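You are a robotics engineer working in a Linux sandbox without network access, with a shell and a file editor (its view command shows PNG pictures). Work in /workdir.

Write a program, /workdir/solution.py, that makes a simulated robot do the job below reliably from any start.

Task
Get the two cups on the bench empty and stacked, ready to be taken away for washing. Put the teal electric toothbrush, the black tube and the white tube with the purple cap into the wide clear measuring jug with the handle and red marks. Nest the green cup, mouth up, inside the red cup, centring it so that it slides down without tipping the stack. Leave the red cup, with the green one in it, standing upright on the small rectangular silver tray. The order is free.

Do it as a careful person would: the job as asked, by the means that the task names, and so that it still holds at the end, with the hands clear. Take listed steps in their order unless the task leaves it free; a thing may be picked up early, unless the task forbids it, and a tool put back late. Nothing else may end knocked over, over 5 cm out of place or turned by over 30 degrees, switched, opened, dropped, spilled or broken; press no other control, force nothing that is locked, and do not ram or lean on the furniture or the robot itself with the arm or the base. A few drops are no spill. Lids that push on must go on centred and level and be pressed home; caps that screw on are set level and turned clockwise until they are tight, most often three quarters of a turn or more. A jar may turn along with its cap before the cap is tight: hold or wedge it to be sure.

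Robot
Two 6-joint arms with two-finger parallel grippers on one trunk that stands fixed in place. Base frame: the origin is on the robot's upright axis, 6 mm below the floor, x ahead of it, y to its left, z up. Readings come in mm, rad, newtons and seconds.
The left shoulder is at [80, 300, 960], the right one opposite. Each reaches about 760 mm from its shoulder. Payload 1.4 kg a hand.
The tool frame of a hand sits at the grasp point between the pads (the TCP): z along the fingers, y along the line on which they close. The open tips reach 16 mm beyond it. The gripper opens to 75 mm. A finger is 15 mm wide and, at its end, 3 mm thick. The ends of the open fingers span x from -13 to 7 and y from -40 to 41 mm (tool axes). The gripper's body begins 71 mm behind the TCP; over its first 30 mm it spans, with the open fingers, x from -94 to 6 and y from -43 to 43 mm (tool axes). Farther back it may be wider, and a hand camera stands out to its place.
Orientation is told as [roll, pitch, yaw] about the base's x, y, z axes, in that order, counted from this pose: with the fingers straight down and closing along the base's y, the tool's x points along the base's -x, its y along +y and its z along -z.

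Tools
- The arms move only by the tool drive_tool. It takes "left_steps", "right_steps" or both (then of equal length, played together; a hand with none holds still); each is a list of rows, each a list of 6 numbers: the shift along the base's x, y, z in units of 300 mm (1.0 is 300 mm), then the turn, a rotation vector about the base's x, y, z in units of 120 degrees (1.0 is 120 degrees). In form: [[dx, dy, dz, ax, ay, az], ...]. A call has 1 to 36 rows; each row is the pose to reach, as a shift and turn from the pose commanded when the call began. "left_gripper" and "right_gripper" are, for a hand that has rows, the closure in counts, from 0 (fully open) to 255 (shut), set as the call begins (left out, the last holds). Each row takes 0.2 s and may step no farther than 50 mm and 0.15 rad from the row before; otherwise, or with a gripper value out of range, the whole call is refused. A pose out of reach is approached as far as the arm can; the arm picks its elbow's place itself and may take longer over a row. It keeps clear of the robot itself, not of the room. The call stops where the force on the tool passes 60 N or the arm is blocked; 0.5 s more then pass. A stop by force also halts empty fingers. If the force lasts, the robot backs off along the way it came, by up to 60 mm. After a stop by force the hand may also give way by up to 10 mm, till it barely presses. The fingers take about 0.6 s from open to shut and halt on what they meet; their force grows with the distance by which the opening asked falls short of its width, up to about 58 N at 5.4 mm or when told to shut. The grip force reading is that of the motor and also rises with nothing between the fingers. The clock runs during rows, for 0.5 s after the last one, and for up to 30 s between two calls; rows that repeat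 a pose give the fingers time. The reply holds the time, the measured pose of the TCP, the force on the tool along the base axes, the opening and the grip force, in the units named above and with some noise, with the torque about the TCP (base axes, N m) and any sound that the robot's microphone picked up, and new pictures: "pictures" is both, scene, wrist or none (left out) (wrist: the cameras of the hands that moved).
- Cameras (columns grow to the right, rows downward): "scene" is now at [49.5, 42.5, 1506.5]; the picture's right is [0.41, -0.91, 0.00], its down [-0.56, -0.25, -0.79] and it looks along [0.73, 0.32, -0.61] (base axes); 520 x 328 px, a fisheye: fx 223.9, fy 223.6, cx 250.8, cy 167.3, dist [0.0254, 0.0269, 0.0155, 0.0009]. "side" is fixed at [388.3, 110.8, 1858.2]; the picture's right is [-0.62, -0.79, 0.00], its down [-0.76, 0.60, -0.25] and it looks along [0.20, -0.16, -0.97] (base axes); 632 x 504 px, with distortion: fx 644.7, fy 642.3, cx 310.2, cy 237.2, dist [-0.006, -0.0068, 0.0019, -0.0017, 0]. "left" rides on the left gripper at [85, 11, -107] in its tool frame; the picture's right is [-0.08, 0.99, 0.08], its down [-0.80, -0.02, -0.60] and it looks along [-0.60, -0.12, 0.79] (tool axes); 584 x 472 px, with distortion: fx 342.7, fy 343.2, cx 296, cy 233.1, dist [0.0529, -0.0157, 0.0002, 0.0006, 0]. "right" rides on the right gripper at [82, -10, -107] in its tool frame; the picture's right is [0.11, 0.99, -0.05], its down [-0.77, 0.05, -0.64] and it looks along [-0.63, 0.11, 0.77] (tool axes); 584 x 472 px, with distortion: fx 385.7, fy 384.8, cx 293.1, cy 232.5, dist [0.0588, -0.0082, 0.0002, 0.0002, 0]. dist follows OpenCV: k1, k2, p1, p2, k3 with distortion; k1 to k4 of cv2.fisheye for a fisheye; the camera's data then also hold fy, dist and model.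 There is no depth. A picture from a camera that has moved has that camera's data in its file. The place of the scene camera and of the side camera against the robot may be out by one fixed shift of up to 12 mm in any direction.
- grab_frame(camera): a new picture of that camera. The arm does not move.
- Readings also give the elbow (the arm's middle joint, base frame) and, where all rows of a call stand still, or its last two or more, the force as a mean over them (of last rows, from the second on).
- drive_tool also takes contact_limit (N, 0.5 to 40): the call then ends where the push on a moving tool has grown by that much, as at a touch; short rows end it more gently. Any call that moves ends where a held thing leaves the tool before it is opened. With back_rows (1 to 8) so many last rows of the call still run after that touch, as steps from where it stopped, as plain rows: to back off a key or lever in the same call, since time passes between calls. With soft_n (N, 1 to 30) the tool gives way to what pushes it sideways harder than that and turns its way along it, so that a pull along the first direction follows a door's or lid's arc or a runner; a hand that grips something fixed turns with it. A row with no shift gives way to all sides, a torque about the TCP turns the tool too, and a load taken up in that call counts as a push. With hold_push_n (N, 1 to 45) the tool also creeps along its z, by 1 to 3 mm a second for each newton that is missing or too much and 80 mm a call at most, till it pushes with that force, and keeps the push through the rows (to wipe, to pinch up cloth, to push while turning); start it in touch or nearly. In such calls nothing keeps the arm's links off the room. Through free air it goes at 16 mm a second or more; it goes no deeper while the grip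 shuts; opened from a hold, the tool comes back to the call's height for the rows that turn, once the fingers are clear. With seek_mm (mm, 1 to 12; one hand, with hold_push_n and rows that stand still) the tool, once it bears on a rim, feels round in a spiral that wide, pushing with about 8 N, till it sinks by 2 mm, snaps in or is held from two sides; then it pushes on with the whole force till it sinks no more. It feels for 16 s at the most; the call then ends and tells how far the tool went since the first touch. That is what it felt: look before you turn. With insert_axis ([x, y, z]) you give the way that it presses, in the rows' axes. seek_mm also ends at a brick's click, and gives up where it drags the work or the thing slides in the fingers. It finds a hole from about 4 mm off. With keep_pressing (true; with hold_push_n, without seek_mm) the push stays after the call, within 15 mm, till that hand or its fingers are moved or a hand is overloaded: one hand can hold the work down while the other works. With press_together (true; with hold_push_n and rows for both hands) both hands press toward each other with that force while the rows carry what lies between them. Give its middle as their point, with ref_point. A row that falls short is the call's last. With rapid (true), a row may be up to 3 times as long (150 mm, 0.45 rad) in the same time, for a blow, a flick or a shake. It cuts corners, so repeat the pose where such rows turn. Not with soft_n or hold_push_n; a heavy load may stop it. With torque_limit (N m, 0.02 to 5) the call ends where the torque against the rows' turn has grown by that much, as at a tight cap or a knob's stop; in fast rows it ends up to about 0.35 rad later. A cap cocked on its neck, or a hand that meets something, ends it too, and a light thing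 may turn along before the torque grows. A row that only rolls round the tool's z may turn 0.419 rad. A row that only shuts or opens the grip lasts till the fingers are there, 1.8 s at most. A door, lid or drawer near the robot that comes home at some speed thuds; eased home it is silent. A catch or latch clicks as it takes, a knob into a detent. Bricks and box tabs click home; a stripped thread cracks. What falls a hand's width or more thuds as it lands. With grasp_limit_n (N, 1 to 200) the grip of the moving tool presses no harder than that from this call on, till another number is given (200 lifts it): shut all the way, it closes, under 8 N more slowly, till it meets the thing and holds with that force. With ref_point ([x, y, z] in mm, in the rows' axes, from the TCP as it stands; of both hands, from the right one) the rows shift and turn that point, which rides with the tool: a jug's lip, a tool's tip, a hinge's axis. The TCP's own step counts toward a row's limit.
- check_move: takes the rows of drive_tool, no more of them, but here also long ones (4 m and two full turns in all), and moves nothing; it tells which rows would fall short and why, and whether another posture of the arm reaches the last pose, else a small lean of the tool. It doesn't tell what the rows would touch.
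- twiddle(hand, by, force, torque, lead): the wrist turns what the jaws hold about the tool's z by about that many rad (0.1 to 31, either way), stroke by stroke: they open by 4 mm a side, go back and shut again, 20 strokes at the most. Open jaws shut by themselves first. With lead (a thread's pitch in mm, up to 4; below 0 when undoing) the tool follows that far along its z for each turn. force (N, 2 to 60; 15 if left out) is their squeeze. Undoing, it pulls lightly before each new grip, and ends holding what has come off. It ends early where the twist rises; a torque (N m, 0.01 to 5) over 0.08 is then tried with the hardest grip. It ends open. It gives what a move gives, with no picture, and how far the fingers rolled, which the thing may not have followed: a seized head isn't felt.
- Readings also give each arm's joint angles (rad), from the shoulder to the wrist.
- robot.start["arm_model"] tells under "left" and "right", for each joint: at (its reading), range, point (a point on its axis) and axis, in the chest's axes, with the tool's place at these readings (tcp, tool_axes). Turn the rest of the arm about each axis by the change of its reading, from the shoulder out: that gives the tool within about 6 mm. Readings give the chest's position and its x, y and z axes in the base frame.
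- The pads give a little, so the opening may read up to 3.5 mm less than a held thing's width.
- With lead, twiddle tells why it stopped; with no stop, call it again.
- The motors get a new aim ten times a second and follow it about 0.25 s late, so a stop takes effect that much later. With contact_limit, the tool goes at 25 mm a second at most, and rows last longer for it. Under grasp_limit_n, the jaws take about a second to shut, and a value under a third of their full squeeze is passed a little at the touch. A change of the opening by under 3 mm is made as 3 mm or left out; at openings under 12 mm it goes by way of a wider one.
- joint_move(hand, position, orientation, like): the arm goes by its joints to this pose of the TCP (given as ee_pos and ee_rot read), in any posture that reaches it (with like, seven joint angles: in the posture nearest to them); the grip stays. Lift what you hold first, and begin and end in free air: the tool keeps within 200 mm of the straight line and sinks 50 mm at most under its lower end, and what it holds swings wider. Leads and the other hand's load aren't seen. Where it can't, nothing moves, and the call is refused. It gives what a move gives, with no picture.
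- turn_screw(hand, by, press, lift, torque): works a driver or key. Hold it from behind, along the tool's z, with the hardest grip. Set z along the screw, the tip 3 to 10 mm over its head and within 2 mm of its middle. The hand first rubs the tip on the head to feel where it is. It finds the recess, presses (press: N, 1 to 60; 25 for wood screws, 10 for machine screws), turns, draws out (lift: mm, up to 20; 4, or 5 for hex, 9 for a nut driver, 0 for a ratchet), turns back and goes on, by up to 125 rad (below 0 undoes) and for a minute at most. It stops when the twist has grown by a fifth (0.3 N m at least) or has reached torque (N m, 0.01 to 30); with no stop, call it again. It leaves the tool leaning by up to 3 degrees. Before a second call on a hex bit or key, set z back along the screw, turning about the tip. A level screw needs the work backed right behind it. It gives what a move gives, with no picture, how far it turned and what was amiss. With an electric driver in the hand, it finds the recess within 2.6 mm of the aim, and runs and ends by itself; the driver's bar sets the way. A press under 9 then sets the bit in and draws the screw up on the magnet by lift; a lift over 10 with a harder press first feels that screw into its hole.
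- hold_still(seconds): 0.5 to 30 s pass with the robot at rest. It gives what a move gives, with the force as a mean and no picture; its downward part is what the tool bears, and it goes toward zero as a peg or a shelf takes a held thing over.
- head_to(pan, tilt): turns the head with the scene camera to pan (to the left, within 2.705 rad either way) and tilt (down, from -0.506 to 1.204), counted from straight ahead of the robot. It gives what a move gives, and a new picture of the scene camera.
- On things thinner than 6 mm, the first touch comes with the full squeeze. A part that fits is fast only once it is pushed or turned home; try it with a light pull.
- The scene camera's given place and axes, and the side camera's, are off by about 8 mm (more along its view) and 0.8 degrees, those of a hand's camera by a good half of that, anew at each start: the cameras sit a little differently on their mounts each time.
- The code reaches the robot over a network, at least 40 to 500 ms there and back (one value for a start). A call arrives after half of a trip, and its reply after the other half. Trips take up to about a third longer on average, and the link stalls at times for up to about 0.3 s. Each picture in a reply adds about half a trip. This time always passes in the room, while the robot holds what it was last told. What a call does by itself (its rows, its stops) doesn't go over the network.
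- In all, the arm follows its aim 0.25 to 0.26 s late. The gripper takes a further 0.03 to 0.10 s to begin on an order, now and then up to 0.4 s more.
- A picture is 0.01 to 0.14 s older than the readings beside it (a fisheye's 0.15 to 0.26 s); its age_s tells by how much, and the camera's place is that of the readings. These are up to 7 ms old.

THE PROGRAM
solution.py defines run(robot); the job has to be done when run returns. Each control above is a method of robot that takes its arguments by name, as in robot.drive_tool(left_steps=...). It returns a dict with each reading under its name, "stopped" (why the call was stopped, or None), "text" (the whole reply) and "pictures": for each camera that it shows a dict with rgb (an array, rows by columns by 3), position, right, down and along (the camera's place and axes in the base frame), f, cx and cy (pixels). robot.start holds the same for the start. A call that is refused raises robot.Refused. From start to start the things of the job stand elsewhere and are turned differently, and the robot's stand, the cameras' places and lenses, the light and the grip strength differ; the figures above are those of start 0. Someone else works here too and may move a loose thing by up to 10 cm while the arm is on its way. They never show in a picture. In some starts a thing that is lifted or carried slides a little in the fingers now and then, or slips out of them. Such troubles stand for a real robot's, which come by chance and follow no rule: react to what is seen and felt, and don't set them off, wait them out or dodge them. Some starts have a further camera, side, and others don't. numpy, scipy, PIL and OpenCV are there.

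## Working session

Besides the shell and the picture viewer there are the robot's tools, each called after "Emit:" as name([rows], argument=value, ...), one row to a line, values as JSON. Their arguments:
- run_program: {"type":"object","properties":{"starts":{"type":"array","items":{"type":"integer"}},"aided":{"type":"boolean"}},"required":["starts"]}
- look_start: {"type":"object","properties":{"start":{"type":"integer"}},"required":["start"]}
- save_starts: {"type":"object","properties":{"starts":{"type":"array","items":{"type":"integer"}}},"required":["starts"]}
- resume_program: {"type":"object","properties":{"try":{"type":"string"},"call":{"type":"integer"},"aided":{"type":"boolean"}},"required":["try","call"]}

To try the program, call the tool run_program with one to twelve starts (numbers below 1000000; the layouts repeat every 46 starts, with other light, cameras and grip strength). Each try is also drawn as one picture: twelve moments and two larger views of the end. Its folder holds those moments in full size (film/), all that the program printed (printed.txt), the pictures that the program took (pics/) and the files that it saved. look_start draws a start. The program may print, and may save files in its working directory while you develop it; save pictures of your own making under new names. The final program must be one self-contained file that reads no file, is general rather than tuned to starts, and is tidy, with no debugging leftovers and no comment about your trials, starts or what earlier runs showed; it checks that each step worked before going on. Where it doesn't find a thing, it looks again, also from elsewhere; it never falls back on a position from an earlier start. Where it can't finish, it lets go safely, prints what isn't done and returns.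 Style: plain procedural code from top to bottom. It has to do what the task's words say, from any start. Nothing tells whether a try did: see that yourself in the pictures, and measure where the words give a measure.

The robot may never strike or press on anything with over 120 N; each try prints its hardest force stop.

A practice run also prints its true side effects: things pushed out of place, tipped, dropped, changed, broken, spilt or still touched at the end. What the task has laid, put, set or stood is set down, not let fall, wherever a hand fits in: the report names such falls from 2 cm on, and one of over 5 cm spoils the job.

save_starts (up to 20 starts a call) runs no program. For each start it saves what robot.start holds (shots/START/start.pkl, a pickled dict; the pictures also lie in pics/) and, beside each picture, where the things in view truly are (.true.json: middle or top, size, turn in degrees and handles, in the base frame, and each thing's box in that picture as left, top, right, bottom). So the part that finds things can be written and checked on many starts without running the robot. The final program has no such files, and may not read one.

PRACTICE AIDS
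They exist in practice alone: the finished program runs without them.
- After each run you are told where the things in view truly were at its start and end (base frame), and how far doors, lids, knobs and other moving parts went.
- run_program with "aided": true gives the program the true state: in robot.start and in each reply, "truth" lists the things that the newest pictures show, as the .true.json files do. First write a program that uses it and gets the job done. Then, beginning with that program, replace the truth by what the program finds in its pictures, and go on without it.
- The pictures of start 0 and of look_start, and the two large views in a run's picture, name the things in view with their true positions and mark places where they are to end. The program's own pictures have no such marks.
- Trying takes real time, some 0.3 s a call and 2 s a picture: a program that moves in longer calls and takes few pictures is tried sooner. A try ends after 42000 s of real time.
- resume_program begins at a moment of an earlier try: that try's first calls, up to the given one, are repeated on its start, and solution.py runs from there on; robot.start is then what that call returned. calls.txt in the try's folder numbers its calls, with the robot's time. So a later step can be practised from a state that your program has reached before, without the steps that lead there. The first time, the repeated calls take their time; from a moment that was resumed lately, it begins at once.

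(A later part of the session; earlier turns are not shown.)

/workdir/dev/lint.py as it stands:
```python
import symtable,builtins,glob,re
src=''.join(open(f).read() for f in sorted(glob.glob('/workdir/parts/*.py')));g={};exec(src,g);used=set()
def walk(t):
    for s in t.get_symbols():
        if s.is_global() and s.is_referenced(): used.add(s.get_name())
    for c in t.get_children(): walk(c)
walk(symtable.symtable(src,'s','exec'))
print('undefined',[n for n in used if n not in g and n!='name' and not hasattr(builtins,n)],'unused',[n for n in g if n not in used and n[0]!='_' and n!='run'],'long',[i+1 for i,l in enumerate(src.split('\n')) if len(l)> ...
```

View /tmp/a.png

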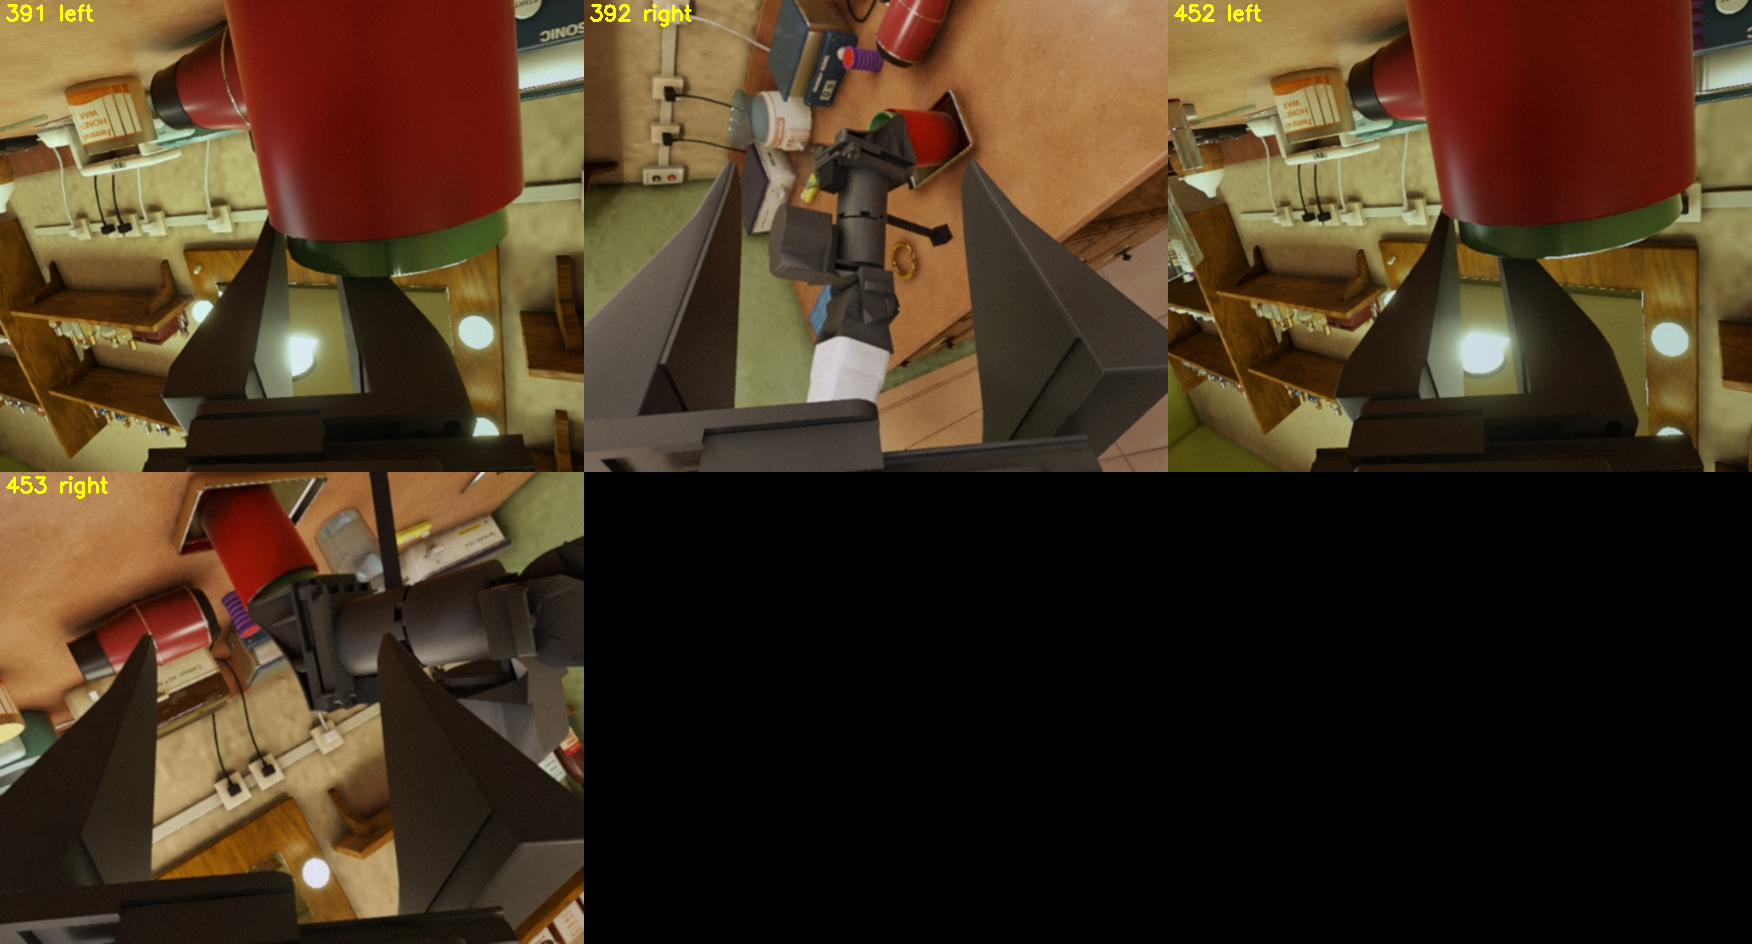

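```bash
cd /workdir; ls; wc -l parts/*; cat parts/1_head*.py; cat dev/build.sh dev/sub.py dev/stopat.py
```

```text
cache
dev
parts
pics
runs
shots
solution.py
start0
  271 parts/1_head.py
   99 parts/2_shapes.py
  182 parts/3_pictures.py
  223 parts/4_find.py
  350 parts/5_plan.py
  141 parts/6_move.py
  426 parts/7_act.py
 1692 total
"""Put the toothbrush and both tubes into the jug, then stack the two cups on the tray.

The hand cameras first survey the bench. That calibrates both arms and locates the things, by fitting
their outlines to the pictures. Then one arm moves a thing at a time while the other arm watches.

Lengths are in mm. A pose is a 4 x 4 matrix in the base frame; a thing's origin is the middle of its foot.
"""
import itertools
from collections import Counter

import cv2
import numpy as np
from scipy.sparse.csgraph import dijkstra
from scipy.spatial import Delaunay, KDTree
from scipy.spatial.transform import Rotation

# ---------------------------------------------------------------- the robot

HANDS = {"left": 1, "right": -1}
OTHER = {"left": "right", "right": "left"}
UPPER_ARM, FOREARM, WRIST_LINK, ELBOW_ZERO = 264.0, 252.3, 74.0, 0.24
WRIST_TO_TCP = np.array([44.0, 0.0, 166.4])
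JOINT_LOW = np.array([-2.0, -1.5, 0.45, -1.535, -1.535, -2.055])
JOINT_HIGH = np.array([2.0, 2.0, 2.9, 1.535, 1.535, 2.055])
# How far the command has to lead each joint against friction, going back and going forth; and against a load.
LEAD = np.radians([[-0.18, -0.8, -0.5, -0.3, -0.28, -0.28], [0.2, 0.5, 0.4, 0.38, 0.3, 0.3]])
LOAD_LEAD = np.radians([0, -0.45, -0.35, -1.1, 0, 0])
BACKLASH = np.radians([0.14, 0.03, 0.01, 0.02, 0.045, 0.03])  # how far each link trails its motor
JOINT_LEVER = np.array([550, 500, 400, 300, 250, 250])  # how far the hand or its load goes per rad
MOST_CORRECTION = 0.15  # by which the robot's own calibration corrects any joint
# The usual errors of the six joints; then, each as a turn and a shift, of the camera's mount and the arm's base.
ERROR_SPREAD = np.array([0.015, 0.008, 0.008, 0.04, 0.035, 0.04, 0.005, 0.005, 0.006, 0.4, 0.3, 0.4,
                         0.0016, 0.001, 0, 0.5, 1, 1.4])
LEAST_MATCHES, LEAST_MEETING = 12, 400  # features in a pair of pictures, and in a good calibration
PAST_FINGERS = 0.22  # how far off a hand camera's axis its view is clear of the fingers
EMPTY_GAP, FULL_GAP, PAD_GIVE = 1.0, 75.0, 3.0
ARM_RADIUS, TRUNK_RADIUS, ARMS_APART = 52.0, 130.0, 42.0

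# Poses of the left hand (x, y, z, heading, pitch from straight down, roll); the right hand mirrors them.
RAISED = (310, 300, 990, 0, 0, 0)
HOME = (365, 290, 1085, -25, 25, 0)
SURVEY = [(320, 380, 1000, 10, 50, 50), (330, 450, 1040, -40, 55, -50), (490, 400, 1200, -35, 58, 68),
          (582, 370, 1137, -22, 45, 61), HOME, (430, 100, 1160, -80, 57, -85), (330, 20, 1000, -30, 55, -85),
          (310, 60, 1010, 25, 52, 0), (350, 80, 1050, 5, 22, 10), (390, 70, 1110, -15, 37, 85)]

# Convex pieces of a finger, as corners (x, z, thickness) in the tool frame.
FINGER = [[(4, 16, 3), (-6, 16, 3), (5, -5, 5), (-23, -5, 5)],
          [(5, -5, 5), (-23, -5, 5), (5, -54, 22), (-70, -54, 22)],
          [(5, -53, 24), (-92, -53, 24), (5, -67, 24), (-92, -67, 24)]]
# The two straight edges of an open finger that the hand's own camera sees against the room.
FINGER_EDGES = np.array([[(-9, 37.5, 12), (-34.2, 37.5, -25)], [(5, 46.7, -12), (5, 61.2, -48)]])

# ---------------------------------------------------------------- the things

BRUSH, BLACK, WHITE = "toothbrush", "black tube", "white tube"
RED, GREEN, JUG, HANDLE, TRAY = "red cup", "green cup", "jug", "jug handle", "tray"
CONTENTS, TUBES, CUPS, CLEAR = (WHITE, BRUSH, BLACK), (WHITE, BLACK), (RED, GREEN), (JUG, HANDLE, TRAY)
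CONTAINERS = (GREEN, RED, JUG, TRAY)
THINGS = (RED, GREEN, BLACK, BRUSH, WHITE, JUG, TRAY)
SEATS = {WHITE: JUG, BRUSH: JUG, BLACK: JUG, RED: TRAY, GREEN: RED}  # what goes where, in the order of the work
SURE = {RED: 0.25, GREEN: 0.21, BLACK: 0.25, BRUSH: 0.25, WHITE: 0.25, JUG: 0.33, TRAY: 0.38}  # least score of a fit
COLOURS = ["red", "green", "teal", "black", "white", "purple"]

# Cross-sections from the foot up: height, half length, half width, colour above that height.
SECTIONS = {
    GREEN: [(0, 28, 28, "green"), (2, 29, 29, "green"), (85, 34.3, 34.3, None)],
    RED: [(0, 34.5, 34.5, "red"), (2, 35.6, 35.6, "red"), (95, 38.4, 38.4, None)],
    BRUSH: [(0, 14.5, 14.5, "teal"), (108, 14.2, 14.2, "teal"), (134, 8.7, 8.7, "teal"), (141, 4, 4, "teal"),
            (193, 3.3, 3.3, "white"), (198, 6, 6, "white"), (207, 5, 5, None)],
    BLACK: [(0, 19, 19, "black"), (25, 20, 20, "black"), (80, 21.8, 16, "black"), (190, 28.6, 0.9, None)],
    WHITE: [(0, 16, 16, "purple"), (17, 17, 17, "white"), (40, 18, 16.8, "white"), (70, 20.2, 13.4, "white"),
            (100, 22.5, 7.8, "white"), (126, 24.3, 1.5, None)],
    JUG: [(0, 49.3, 49.3, None), (145, 57, 57, None)],
    HANDLE: [(30, 5, 9, None), (120, 5, 9, None)],
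    TRAY: [(0, 75, 43.5, None), (12.5, 73, 44, None)],
}
HANDLE_REACH, BRUSH_HEAD = 94.5, 193.0
WALL = {GREEN: 3.0, RED: 3.0, JUG: 5.0, TRAY: 3.0}
FLOOR = {GREEN: 5.0, RED: 5.0, JUG: 5.0, TRAY: 3.0}
CLUTTER = 0.27  # how much of a jug's walls chance edges may seem to show
SEARCH_AREA, CELL = (420, 820, -520, 460), 2.5
BENCH_HEIGHTS = range(780, 870, 10)

# Height, heading and cost of each grip. A tube's thin end would be crushed by its faces, so it is taken by its edges.
GRIPS = {WHITE: [(110, 90, 0), (117, 90, 1), (60, 0, 0), (76, 0, 1), (90, 0, 4)],
         BLACK: [(155, 90, 0), (175, 90, 0.5), (135, 0, 0), (158, 0, 0.5)],
         BRUSH: [(153, 0, 0), (163, 0, 0), (178, 0, 0)]}
BITE = {WHITE: 0.0, BLACK: 4.0, BRUSH: 0.0}  # how far the TCP goes past the thing's axis
PINCH_DEPTH = {RED: 18.0, GREEN: 12.0}  # how far the fingers reach below a cup's rim
GRIP_FORCE = {WHITE: 6, BLACK: 20, BRUSH: 25, RED: 35, GREEN: 35}
FACE_FORCE = 2  # on the faces of the white tube, which dent more easily than its edges
MOST_GIVE = 0.11  # the share of its width by which a thing may give in the grip
GRASP_SPARE, RELEASE_SPARE = 22.0, 9.0  # how much wider than the thing the fingers open
OVER_RIM = {WHITE: 20, BLACK: 20, BRUSH: 20, RED: 24, GREEN: 32}  # how high a thing is carried over a rim
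FALLS = {WHITE: range(0, 31, 5), GREEN: range(12, 36, 2)}  # what may be left to slide where the fingers don't fit in
SEATED = {RED: 20.0, GREEN: 8.0}  # how far above its seat a cup may seem to be
STOP_COST = 4.0  # of setting a thing down on its way, to take it anew
PATIENCE = 10  # failed steps after which a thing is given up
FAR = 50  # gaps beyond this all count alike

UP = np.array([0.0, 0.0, 1.0])

arms = {}  # per hand: its readings, its commanded pose, its calibration and what it holds
poses = {}  # per thing: where it was last seen
unsure = set()  # the things that have to be sought anew
troubles = Counter()  # per thing: how often a step with it has failed
false_alarms = Counter()  # per thing: how often, since the last grasp, it was missed and then found in its place
room = {}  # the height of the bench, and how far it is known to extend


class Trouble(Exception):
    """A step did not work."""


# ---------------------------------------------------------------- poses

def shift(offset):
    offset = np.asarray(offset, float)
    pose = np.tile(np.eye(4), offset.shape[:-1] + (1, 1))
    pose[..., :3, 3] = offset
    return pose


def turn(axis, angle):
    i, j = {"x": (1, 2), "y": (2, 0), "z": (0, 1)}[axis]
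    pose = np.tile(np.eye(4), np.shape(angle) + (1, 1))
    pose[..., i, i] = pose[..., j, j] = np.cos(angle)
    pose[..., j, i] = np.sin(angle)
    pose[..., i, j] = -np.sin(angle)
    return pose


def apply(pose, points):
    return points @ np.swapaxes(pose[..., :3, :3], -1, -2) + pose[..., None, :3, 3]


def nudged(pose, step):
    """The pose turned about its own origin by step[:3] and shifted by step[3:], in base axes."""
    moved = shift(pose[:3, 3] + step[3:6])
    moved[:3, :3] = Rotation.from_rotvec(step[:3]).as_matrix() @ pose[:3, :3]
    return moved


def step_between(start, end):
    return np.r_[Rotation.from_matrix(end[:3, :3] @ start[:3, :3].T).as_rotvec(), end[:3, 3] - start[:3, 3]]


def norm(vectors):
    return np.linalg.norm(vectors, axis=-1)


def unit(vectors):
    return vectors / (norm(vectors)[..., None] + 1e-9)


def distance(pose, other):
    return norm(pose[..., :3, 3] - other[..., :3, 3])


def on_axis(pose, z):
    """The point at this height on a thing's axis, or those at several."""
    return pose[:3, 3] + np.multiply.outer(z, pose[:3, 2])


def tilt(pose):
    return np.degrees(np.arccos(np.clip(pose[..., 2, 2], -1, 1)))


def pointing(heading, pitch, roll=0.0):
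    """A tool attitude, from angles in degrees."""
    return turn("z", np.radians(heading)) @ turn("y", np.pi - np.radians(pitch)) @ turn("z", np.radians(roll))


# ---------------------------------------------------------------- kinematics

def chain(hand, joints):
    """Shoulder, elbow, end of the forearm and wrist centre, and the pose of the tool."""
    q = np.moveaxis(joints, -1, 0)
    out = np.stack([np.cos(q[0]), np.sin(q[0]), 0 * q[0]], -1)
    points = [[60, 300 * HANDS[hand], 960] + 20 * out]
    slopes = [q[1], q[1] + q[2] - ELBOW_ZERO, q[1] + q[2] + q[3]]
    for length, slope in zip((UPPER_ARM, FOREARM, WRIST_LINK), slopes):
        slope = np.asarray(slope)[..., None]
        points.append(points[-1] + length * (np.sin(slope) * out + np.cos(slope) * [0, 0, 1]))
    attitude = turn("z", q[0]) @ turn("y", slopes[2]) @ turn("x", q[4]) @ turn("z", q[5])
    return np.stack(points, -2), shift(points[-1]) @ attitude @ shift(WRIST_TO_TCP)


def forward(hand, joints):
    return chain(hand, joints)[1]


def inverse(hand, pose):
    """Joints for a tool pose. Out of reach, the elbow comes out straighter than its limit."""
    wrist = (pose @ shift(-WRIST_TO_TCP))[..., :3, 3] - [60, 300 * HANDS[hand], 960]
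    heading = np.arctan2(wrist[..., 1], wrist[..., 0])
    local = turn("z", -heading) @ pose
    slope = np.arctan2(local[..., 0, 2], local[..., 2, 2]) % (2 * np.pi)
    out = np.hypot(wrist[..., 0], wrist[..., 1]) - 20 - WRIST_LINK * np.sin(slope)
    up = wrist[..., 2] - WRIST_LINK * np.cos(slope)
    bend = np.arccos(np.clip((out ** 2 + up ** 2 - UPPER_ARM ** 2 - FOREARM ** 2) / (2 * UPPER_ARM * FOREARM), -1, 1))
    shoulder = np.arctan2(out, up) - np.arctan2(FOREARM * np.sin(bend), UPPER_ARM + FOREARM * np.cos(bend))
    return np.stack([heading, shoulder, bend + ELBOW_ZERO, slope - shoulder - bend - ELBOW_ZERO,
                     -np.arcsin(np.clip(local[..., 1, 2], -1, 1)), np.arctan2(local[..., 1, 0], local[..., 1, 1])], -1)


def joint_room(joints):
    """The least angle to a joint's limit; 150 mm of spare reach count as one rad."""
    bends = np.cos((JOINT_LOW[2] - ELBOW_ZERO) / 2) - np.cos((joints[..., 2] - ELBOW_ZERO) / 2)
    return np.minimum(np.minimum(joints - JOINT_LOW, JOINT_HIGH - joints).min(-1), (UPPER_ARM + FOREARM) * bends / 150)


def joint_error(hand, joints):
    """The calibrated offsets of the joints, and their sag under the arm's own weight."""
    slope = joints[..., 1:4].sum(-1)
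    sag = np.zeros(joints.shape)
    sag[..., 1] = 0.45 + 0.17 * np.sin(joints[..., 1])
    sag[..., 2] = 0.9 - 0.23 * joints[..., 2]
    sag[..., 3] = 0.43 * np.sin(slope) - 0.25 * joints[..., 3]
    sag[..., 4] = 0.5 * np.cos(slope) * np.sin(joints[..., 4])
    return arms[hand]["errors"][:6] + np.radians(sag)


def base_pose(hand, errors):
    """The robot's own calibration acts like a move of the arm's base that puts the TCP right round its rest pose."""
    rest = shift([400, 300 * HANDS[hand], 890])
    corners = box(*[(-70, 70)] * 3)
    joints = inverse(hand, rest @ shift(corners) @ pointing(0, 0))
    reached = forward(hand, joints + joint_error(hand, joints))[:, :3, 3]
    correction = Rotation.align_vectors(corners, reached - reached.mean(0))[0].as_rotvec()
    return nudged(rest, errors + [*correction, 0, 0, 0]) @ shift(-reached.mean(0))


def set_errors(hand, errors):
    arms[hand]["errors"] = errors
    arms[hand]["base"] = base_pose(hand, errors[12:])


def true_joints(hand, joints, way=0):
    """The true joint angles at these readings; way is the direction in which each joint moved last.

    The move of the base is made by the joints, in proportion to a small one, and falls short when the arm is stretched.
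    """
    joints = joints + joint_error(hand, joints) - BACKLASH * way
    small_move = np.eye(4) + (arms[hand]["base"] - np.eye(4)) / 1000
    correction = 1000 * (inverse(hand, small_move @ forward(hand, joints)) - joints)
    return joints + correction / np.maximum(np.abs(correction).max(-1, keepdims=True) / MOST_CORRECTION, 1)


def tool_at(hand, joints, way=0):
    return forward(hand, true_joints(hand, joints, way))


def tool_now(hand):
    return tool_at(hand, arms[hand]["joints"], arms[hand]["way"])


def joints_for(hand, pose, rounds=4):
    """The readings at which the tool truly has this pose."""
    joints = wanted = inverse(hand, pose)
    for _ in range(rounds):
        joints = joints + wanted - true_joints(hand, joints)
    return joints


def posture(hand, named):
    x, y, z, heading, pitch, roll = named
    side = HANDS[hand]
    return inverse(hand, shift([x, side * y, z]) @ pointing(side * heading, pitch, side * roll))


#!/bin/bash
# build.sh [final | "python config: _DROP={WHITE:(15,250)};_ONLY=CONTENTS"]
cd /workdir; cat parts/*.py > solution.py; [ "$1" = final ] || sed "s/^#CONFIG/$1/" dev/wrap.py >> solution.py; python3 -c "exec(open('solution.py').read())" && wc -l solution.py
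python3 dev/lint.py
def sub(f,a,b):
    f='/workdir/'+f;s=open(f).read();assert s.count(a)==1,(s.count(a),a);open(f,'w').write(s.replace(a,b))
import re
def repl(f,name,new):
    f='/workdir/'+f;s=open(f).read()
    m=re.search(r'^def '+name+r'\(.*?(?=^def |^# ---|^[A-Z]+ =|\Z)',s,re.S|re.M);new=new.strip('\n');open(f,'w').write(s[:m.start()]+(new+'\n\n\n' if new else '')+s[m.end():])
"""exec after setting RUN, CALL, FUNC: replays the run's own program until FUNC is called at/after CALL; pickles the state"""
import sys,pickle,glob
RUN,CALL,FUNC=sys.argv[1],int(sys.argv[2]),sys.argv[3]
path=glob.glob(f'/workdir/runs/{RUN}')[0];_REPLAY=1
exec(compile(open(path+'/solution.py').read(),'solution.py','exec'))
LOG=pickle.load(open(path+'/log.pkl','rb'))
def _dec(r): return {**r,'pictures':{c:{**p,'rgb':cv2.imdecode(p['rgb'],-1)} for c,p in r['pictures'].items()}}
class Fake:
    Refused=KeyError
    def __init__(s): s.i=0;s.start=_dec(LOG[0][2])
    def __getattr__(s,n):
        def call(**kw):
            s.i+=1;assert LOG[s.i][0]==n,(s.i,n);return _dec(LOG[s.i][2])
        return call
_orig=globals()[FUNC]
def _g(*a,**k):
    if len(_LOG)-1>=CALL:
        pickle.dump(dict(arms=arms,poses=poses,room=room,unsure=unsure,troubles=troubles,args=[x for x in a if not isinstance(x,_Robot)],truth=_T),open(f'{path}/state{CALL}.pkl','wb'));raise SystemExit
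    return _orig(*a,**k)
globals()[FUNC]=_g
run(Fake())
```

```bash
cd /workdir; cat parts/7_act.py
```

```text
# ---------------------------------------------------------------- keeping track of the things

def snap(robot, hand):
    return make_view(hand, robot.grab_frame(camera=hand)["pictures"][hand])


def look(robot, hands=HANDS):
    return [situate(develop(snap(robot, hand))) for hand in hands]


def upright(name, pose):
    """The upright pose with the same middle."""
    foot = on_axis(pose, height(name) / 2) - height(name) / 2 * UP
    return shift(foot) @ turn("z", np.arctan2(pose[1, 0], pose[0, 0]))


def fit_resting(name, starts, views, slide):
    """Fit a thing that is not held. It is taken to stand upright unless leaning fits clearly better."""
    rise = green_rise(views) if name == GREEN and RED not in unsure else None
    if rise is not None:
        return poses[RED] @ shift((FLOOR[RED] + rise) * UP), 1.0
    pose, score = best_fit(name, starts, views, resting_freedom(name, slide, 0 if name in CLEAR else slide))
    if score and name not in CLEAR and tilt(pose) < 15:
        plumb, plumb_score = best_fit(name, [upright(name, pose), upright(name, starts[0])], views,
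                                      resting_freedom(name, slide))
        if plumb_score > 0.85 * score:
            pose, score = plumb, plumb_score
    return pose, score * (1.4 if score and container_at(name, pose) == JUG else 1)  # the jug's wall dims the colours


def locate(name, views, area):
    """Seek a thing all over an area: standing or, unless it is plainly found so, leaning or lying."""
    z = room["bench"] + (5 if name in (BRUSH, BLACK) else 0)
    starts = search(name, views, standing(name, z), area) + ([poses[name]] if name in poses else [])
    pose, score = fit_resting(name, starts, views, 6)
    for attitudes in [leaning(z + 8)] * (name in CONTENTS) + [lying(name)] * (name not in CLEAR):
        if score < SURE[name] + 0.15:
            starts = [start @ turn("z", spin) for start in search(name, views, attitudes, area, 3)
                      for spin in ((0, 1, 2) if name in TUBES else (0,))]
            pose, score = max((pose, score), fit_resting(name, starts, views, 8), key=lambda result: result[1])
    if score > SURE[name]:
        if name in poses and distance(pose, poses[name]) > 10:
            unsure.update(other for other in loose() if other in poses and container_at(other, poses[other]) == name)
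        elif name in poses:
            false_alarms[name] += 1
        poses[name] = pose
        unsure.discard(name)
        if name == JUG:
            poses[HANDLE] = find_handle(views)


def survey(robot):
    """Calibrate the arms from a round of pictures by each, and find the bench and the things in them."""
    views = []
    for hand, arm in arms.items():
        own = []
        for named in SURVEY:
            swing(robot, hand, [posture(hand, named)])
            own.append(snap(robot, hand))
        swing(robot, hand, [posture(hand, HOME)])
        arm["gains"] = white_balance(own)
        views += [develop(view) for view in own]
        arm["camera_offset"] = find_camera_offset(own)
        arm["mount"] = camera_mount(own[0])
    if calibrate(views) < LEAST_MEETING:
        raise Trouble("the arms can't be calibrated")
    views = [situate(view) for view in views]
    starts = [start for z in BENCH_HEIGHTS for start in search(RED, views[::2], standing(RED, z), SEARCH_AREA, 1)]
    pose, score = best_fit(RED, starts, views, resting_freedom(RED, 10, rise=10))
    if score < SURE[RED]:
        raise Trouble(f"the {RED} can't be found")
    room["bench"] = pose[2, 3]
    for name in THINGS:
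        locate(name, views, SEARCH_AREA)
    room["feet"] = np.concatenate([apply(poses[name], ring(name, 0, 8))[:, :2] for name in others(HANDLE)])
    room["front"] = room["feet"][:, 0].min()


def watch(robot, hand, name, pose, coming=(), eyes=()):
    """Bring one arm to view after view of a thing at this pose, out of the way of the other arm's coming postures."""
    corners = [arms[OTHER[hand]]["joints"], *coming]
    other_joints = np.concatenate([np.linspace(a, b, 6) for a, b in zip(corners, corners[1:] + corners[-1:])])
    routes = (route(hand, joints) for joints in viewpoints(hand, name, pose, other_joints, eyes))
    for postures in itertools.islice((postures for postures in routes if postures is not None), 2):
        swing(robot, hand, postures)
        yield look(robot, [hand])[0]


def look_round(robot, name):
    """Views of the place where a thing was last seen, from several sides, by the hands that are free."""
    views = []
    for hand in HANDS:
        if not arms[hand]["held"] and name in poses:
            views += watch(robot, hand, name, poses[name], eyes=[view["pose"][:3, 3] for view in views])
    return views


def look_everywhere(robot):
    """Views of the whole bench by the hands that are free, from higher up each time."""
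    views = []
    for hand, named in itertools.product(HANDS, SURVEY):
        joints = posture(hand, np.add(named, np.array([-8, 0, 12, 0, -2, 0]) * min(troubles.total() + 1, 5)))
        postures = None if arms[hand]["held"] or joint_room(joints) < 0.03 else route(hand, joints)
        if postures is not None:
            swing(robot, hand, postures)
            views += look(robot, [hand])
    return views


def surroundings(name):
    return np.repeat(poses[name][:2, 3], 2) + [-160, 160, -160, 160]


def find_again(robot, name):
    """Look for a thing round where it was, and then everywhere."""
    views = []
    if name in poses:
        views = look(robot) + look_round(robot, name)
        check_things(views)
        area = surroundings(name)
        for other in THINGS:
            if other in unsure:
                locate(other, views, area)
    if name in unsure:
        locate(name, views + look_everywhere(robot), SEARCH_AREA)
    if name in unsure:
        troubles[name] += 2
        raise Trouble(f"the {name} can't be found")


def shown_length(name, views):
    """How much of a thing's outline these views show."""
    found = [measure_outline(name, poses[name], view, cover(view, name), 0) for view in views]
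    return sum(one[4] for one in found if one)


def loose():
    """The things that are neither held nor given up."""
    return [name for name in THINGS if troubles[name] < PATIENCE and all(arm["held"] != name for arm in arms.values())]


def check_things(views, wanted=()):
    """Mark the things that are not where they were. The wanted ones must show, and their poses are refitted."""
    for name in loose():
        if name not in unsure and (name in wanted or shown_length(name, views) > 300):
            pose, score = fit_resting(name, [poses[name]], views, 2.5)
            if name in wanted and name in CLEAR:  # chance edges can make it seem to be still there
                starts = search(name, views, standing(name, room["bench"]), surroundings(name))
                rival, rival_score = fit_resting(name, starts, views, 6)
                if rival_score > score + 0.12 or rival_score > score + 0.04 and distance(rival, pose) > 20:
                    pose, score = rival, rival_score
            moved = distance(pose, poses[name]) > (18 if name == JUG else 12)
            if moved or score < SURE[name] * 0.85 ** (min(false_alarms[name], 3) + (name not in wanted)):
                unsure.add(name)
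            elif name in wanted:
                if name == JUG:
                    poses[HANDLE] = pose @ np.linalg.inv(poses[JUG]) @ poses[HANDLE]
                poses[name] = pose


def confirm(views, wanted=()):
    check_things(views, wanted)
    missing = [name for name in loose() if name in unsure]
    if missing:
        raise Trouble("not seen where expected: " + ", ".join(missing))


# ---------------------------------------------------------------- the job

def arrive(robot, hand, tools, name, pose):
    """Bring a hand to the first of these tool poses, and take pictures of a thing at this pose with both hands."""
    postures = joints_for(hand, np.array(tools))
    eye = (tools[0] @ arms[hand]["mount"])[:3, 3]
    watched = watch(robot, OTHER[hand], name, pose, [*postures, postures[0]], [eye])
    before = next(watched, None)
    if before is None:
        raise Trouble(f"the {OTHER[hand]} arm finds no place to watch from")
    confirm([before])
    travel(robot, hand, postures[0])
    return look(robot) + list(watched)


def grasp(robot, hand, name, width):
    """Close the fingers on a thing of this width."""
    arm = arms[hand]
    by_faces = name == WHITE and width < 2 * SECTIONS[WHITE][2][1]
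    set_fingers(robot, hand, 0, FACE_FORCE if by_faces else GRIP_FORCE[name])
    if not max(EMPTY_GAP, width - 25) < arm["gap"] < width + 15:
        unsure.add(name)
        raise Trouble(f"the fingers missed the {name}")
    arm["give"] = np.clip(width - PAD_GIVE - arm["gap"], 0, MOST_GIVE * width)


def pick_up(robot, name, plan):
    """Take hold of a thing and lift it clear."""
    hand, hold, width = plan["hand"], plan["hold"], plan["width"]
    arm = arms[hand]
    planned = poses[name] @ hold
    set_fingers(robot, hand, opening(width, GRASP_SPARE))
    tools = [standoff(name, planned), planned, lifted(hand, name, poses[name]) @ hold]
    confirm(arrive(robot, hand, tools, name, poses[name]), [name])
    glide(robot, hand, standoff(name, poses[name] @ hold, 0.55))
    settle(robot, hand, 2)
    confirm(look(robot), [name])
    glide(robot, hand, poses[name] @ hold, 10)
    if not settle(robot, hand):
        unsure.add(name)
        raise Trouble(f"the {hand} hand can't get at the {name}")
    grasp(robot, hand, name, width)
    arm.update(held=name, hold=np.linalg.inv(poses[name]) @ tool_now(hand), stop=plan["stop"], lead=LEAD + LOAD_LEAD,
               taken=tool_now(hand), raised=lifted(hand, name, poses[name]) @ hold)
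    false_alarms.clear()
    glide(robot, hand, arm["raised"])
    settle(robot, hand, 5)
    check_hold(hand, look(robot), 0.05)


def check_hold(hand, views, margin):
    """Refit how the held thing sits in the hand, if that betters the score by the margin. Tells whether it does."""
    arm = arms[hand]
    name, tool = arm["held"], tool_now(hand)
    old_score = fit(name, poses[name], views, np.zeros((1, 6)))[1]
    slips = [(0, 0)] if old_score > SURE[name] + 0.2 else itertools.product((0, -0.12, 0.12, -0.25, 0.25), (0, 10))
    starts = [shift(-sunk * UP) @ tool @ turn("y", angle) @ np.linalg.inv(arm["hold"]) for angle, sunk in slips]
    pose, score = best_fit(name, starts, views, held_freedom(poses[name], tool))
    hold = np.linalg.inv(pose) @ tool
    if score < max(SURE[name], old_score + margin) or on_axis(hold, 14)[2] > height(name) + 3:
        return False
    poses[name], arm["hold"] = pose, hold
    return True


def came_along(hand, name, views):
    """Whether a thing that was let go has stayed with the hand."""
    carried = tool_now(hand) @ np.linalg.inv(arms[hand]["hold"])
    stayed = fit_resting(name, [poses[name]], views, 2.5)[1]
    return stayed < SURE[name] < fit(name, carried, views, held_freedom(carried, tool_now(hand)))[1]


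def let_go(robot, hand):
    """Leave the held thing where it is. A tube whose thin end clings to a finger is pushed off against its seat."""
    name, tool = arms[hand]["held"], tool_now(hand)
    unload(hand)
    back_out(robot, hand)
    if name in TUBES and came_along(hand, name, look(robot)):
        for depth in (0, 20):
            glide(robot, hand, shift(-depth * UP) @ tool, 8)
        back_out(robot, hand)
    open_wide(robot, hand)


def put_back(robot, hand):
    """Return the held thing to where it was taken from."""
    arm = arms[hand]
    travel(robot, hand, joints_for(hand, arm["raised"]))
    settle(robot, hand)
    glide(robot, hand, arm["taken"], 8)
    unsure.add(arm["held"])
    let_go(robot, hand)


def choose_target(robot, hand):
    """Where to let go of the held thing: at its planned stop or its place, or else at any free spot."""
    arm = arms[hand]
    name = arm["held"]
    for targets in (arm["stop"], goals(name), stops_at(name, shift(free_spots(name)))):
        if targets and len(targets[0]):
            cost, target = best_place(name, hand, arm["hold"], arm["gap"] + arm["give"], *targets)
            if np.isfinite(cost):
                return target
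    put_back(robot, hand)
    raise Trouble(f"the {name} can't be set down as it is held")


def lower(robot, hand, target):
    """Line the held thing up over its target, and lower it there in stages, checking that it goes in."""
    arm = arms[hand]
    name = arm["held"]
    hover, seat = lifted(hand, name, target), container_at(name, target)
    travel(robot, hand, joints_for(hand, hover @ arm["hold"]))
    for pose, tolerance in ((shift(-8 * UP) @ hover, 1.2), (nudged(hover, step_between(hover, target) * 0.4), 2),
                            (shift(6 * UP) @ target, 2)):
        for _ in range(2):
            glide(robot, hand, pose @ arm["hold"])
            free = settle(robot, hand, tolerance)
            views = look(robot)
            slid = check_hold(hand, views, 0.1)
            check_things(views)
            if not free or distance(poses[name], pose) > 15 or seat in unsure:
                glide(robot, hand, lifted(hand, name, poses[name]) @ arm["hold"] if container_at(name, poses[name])
                      else hover @ arm["hold"])
                raise Trouble(f"the {name} doesn't go in")
            if not slid:
                break
    glide(robot, hand, shift((0 if name in FALLS and seat else -2) * UP) @ target @ arm["hold"], 5)


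def ease_in(robot, hand, target):
    """Loosen the fingers so that the green cup slides home. Where it sticks, take it again and twist it a little."""
    arm = arms[hand]
    width, loaded = arm["gap"], arm["lead"]
    for _ in range(4):
        arm["lead"] = LEAD
        set_fingers(robot, hand, opening(width, RELEASE_SPARE))
        if not green_sticks(look(robot)):
            break
        glide(robot, hand, shift(3 * UP) @ target @ arm["hold"])
        settle(robot, hand)
        set_fingers(robot, hand, 0, GRIP_FORCE[GREEN])
        if arm["gap"] > width + 2:  # the fingers have caught the red rim too
            target = shift(3 * UP) @ target
            continue
        arm["lead"] = loaded
        twisted = target @ turn("z", np.radians([-15, 15]))
        twisted = twisted[joint_room(joints_for(hand, twisted @ arm["hold"])).argmax()]
        for pose in (shift(20 * UP) @ target, shift(20 * UP) @ twisted, twisted):
            settle(robot, hand, 2)
            glide(robot, hand, pose @ arm["hold"], 8)
        target = twisted


def put_down(robot, hand):
    """Carry the held thing over its place, look at both anew, set it down and check that it stays."""
    arm = arms[hand]
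    name = arm["held"]
    planned = choose_target(robot, hand)
    seat, hover = container_at(name, planned), lifted(hand, name, planned)
    views = arrive(robot, hand, [hover @ arm["hold"], planned @ arm["hold"]], name, shift(-50 * UP) @ hover)
    check_hold(hand, views, -0.02)
    confirm(views, [seat] + [other for other in CONTENTS if seat == JUG and is_done(other)])
    target = choose_target(robot, hand)
    if distance(planned, target) < 60:
        lower(robot, hand, target)
        if seat == RED:
            ease_in(robot, hand, target)
        let_go(robot, hand)
        check_things(look(robot), [name, RED] if seat == RED else [name])


def attempt(name, step, *arguments):
    """Try a step, and count a failure against the named thing. Tells whether it worked."""
    try:
        step(*arguments)
    except Trouble as trouble:
        troubles[name] += 1
        print("Trouble:", trouble)
        return False
    return True


def can_be_done(name):
    """Whether a thing and its seat are still in play; the cups have to be empty, and the red one in place first."""
    if name in CUPS and any(other in poses and container_at(other, poses[other]) == name for other in SEATS):
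        return False
    return max(troubles[name], troubles[SEATS[name]]) < PATIENCE and (name != GREEN or is_done(RED))


def next_step(robot):
    """Do the next step of the job. Tells whether there was one."""
    for hand, arm in arms.items():
        if not arm["held"] and arm["gap"] < FULL_GAP - 3:
            if attempt(hand, back_out, robot, hand):
                attempt(hand, open_wide, robot, hand)
    for name in loose():
        if name in unsure:
            attempt(name, find_again, robot, name)
            return True
    for hand, arm in arms.items():
        if arm["held"]:
            attempt(arm["held"], put_down if can_be_done(arm["held"]) else put_back, robot, hand)
            return troubles[arm["held"]] < 2 * PATIENCE
    for name in SEATS:
        if can_be_done(name) and not is_done(name):
            plan = plan_move(name)
            if np.isfinite(plan["cost"]):
                troubles[name] += 0.5  # so that nothing is carried to and fro for ever
                attempt(name, pick_up, robot, name, plan)
                return True
    return False


def inspect(robot):
    """Look at the jug and the cups from several sides, and mark what isn't where it should be."""
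    for group in ((JUG, *CONTENTS), (RED, GREEN, TRAY)):
        check_things(look_round(robot, group[0]), group)


def begin(robot):
    """Lift both hands well above the bench, and survey it."""
    for named, hand in itertools.product((RAISED, HOME), HANDS):
        swing(robot, hand, [posture(hand, named)])
    survey(robot)


def finish(robot):
    """Inspect the work, and take both hands clear. Each gets two turns, since one may be in the other's way."""
    for _ in range(3):
        inspected = attempt("bench", inspect, robot)
        for hand in (*HANDS, *HANDS):
            postures = route(hand, posture(hand, HOME))
            if postures is not None:
                attempt(hand, swing, robot, hand, postures)
        if inspected:
            break


def run(robot):
    for record in (poses, troubles, false_alarms, room):
        record.clear()
    unsure.update(THINGS)
    for hand in HANDS:
        arms[hand] = {"way": np.zeros(6), "push": np.zeros(6), "lead": LEAD, "held": None, "give": 0}
        set_errors(hand, np.zeros(len(ERROR_SPREAD)))
    read(robot.start)
    for hand, arm in arms.items():
        arm.update(goal=arm["joints"], aim=forward(hand, arm["joints"]))

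    while "bench" not in room and troubles["bench"] < 3:
        attempt("bench", begin, robot)
    while "bench" in room and next_step(robot):
        while next_step(robot):
            pass
        finish(robot)

    undone = [f"the {name} in the {seat}" for name, seat in SEATS.items() if name in unsure or not is_done(name)]
    print("Not done: " + ", ".join(undone) if undone else "Done.")
```

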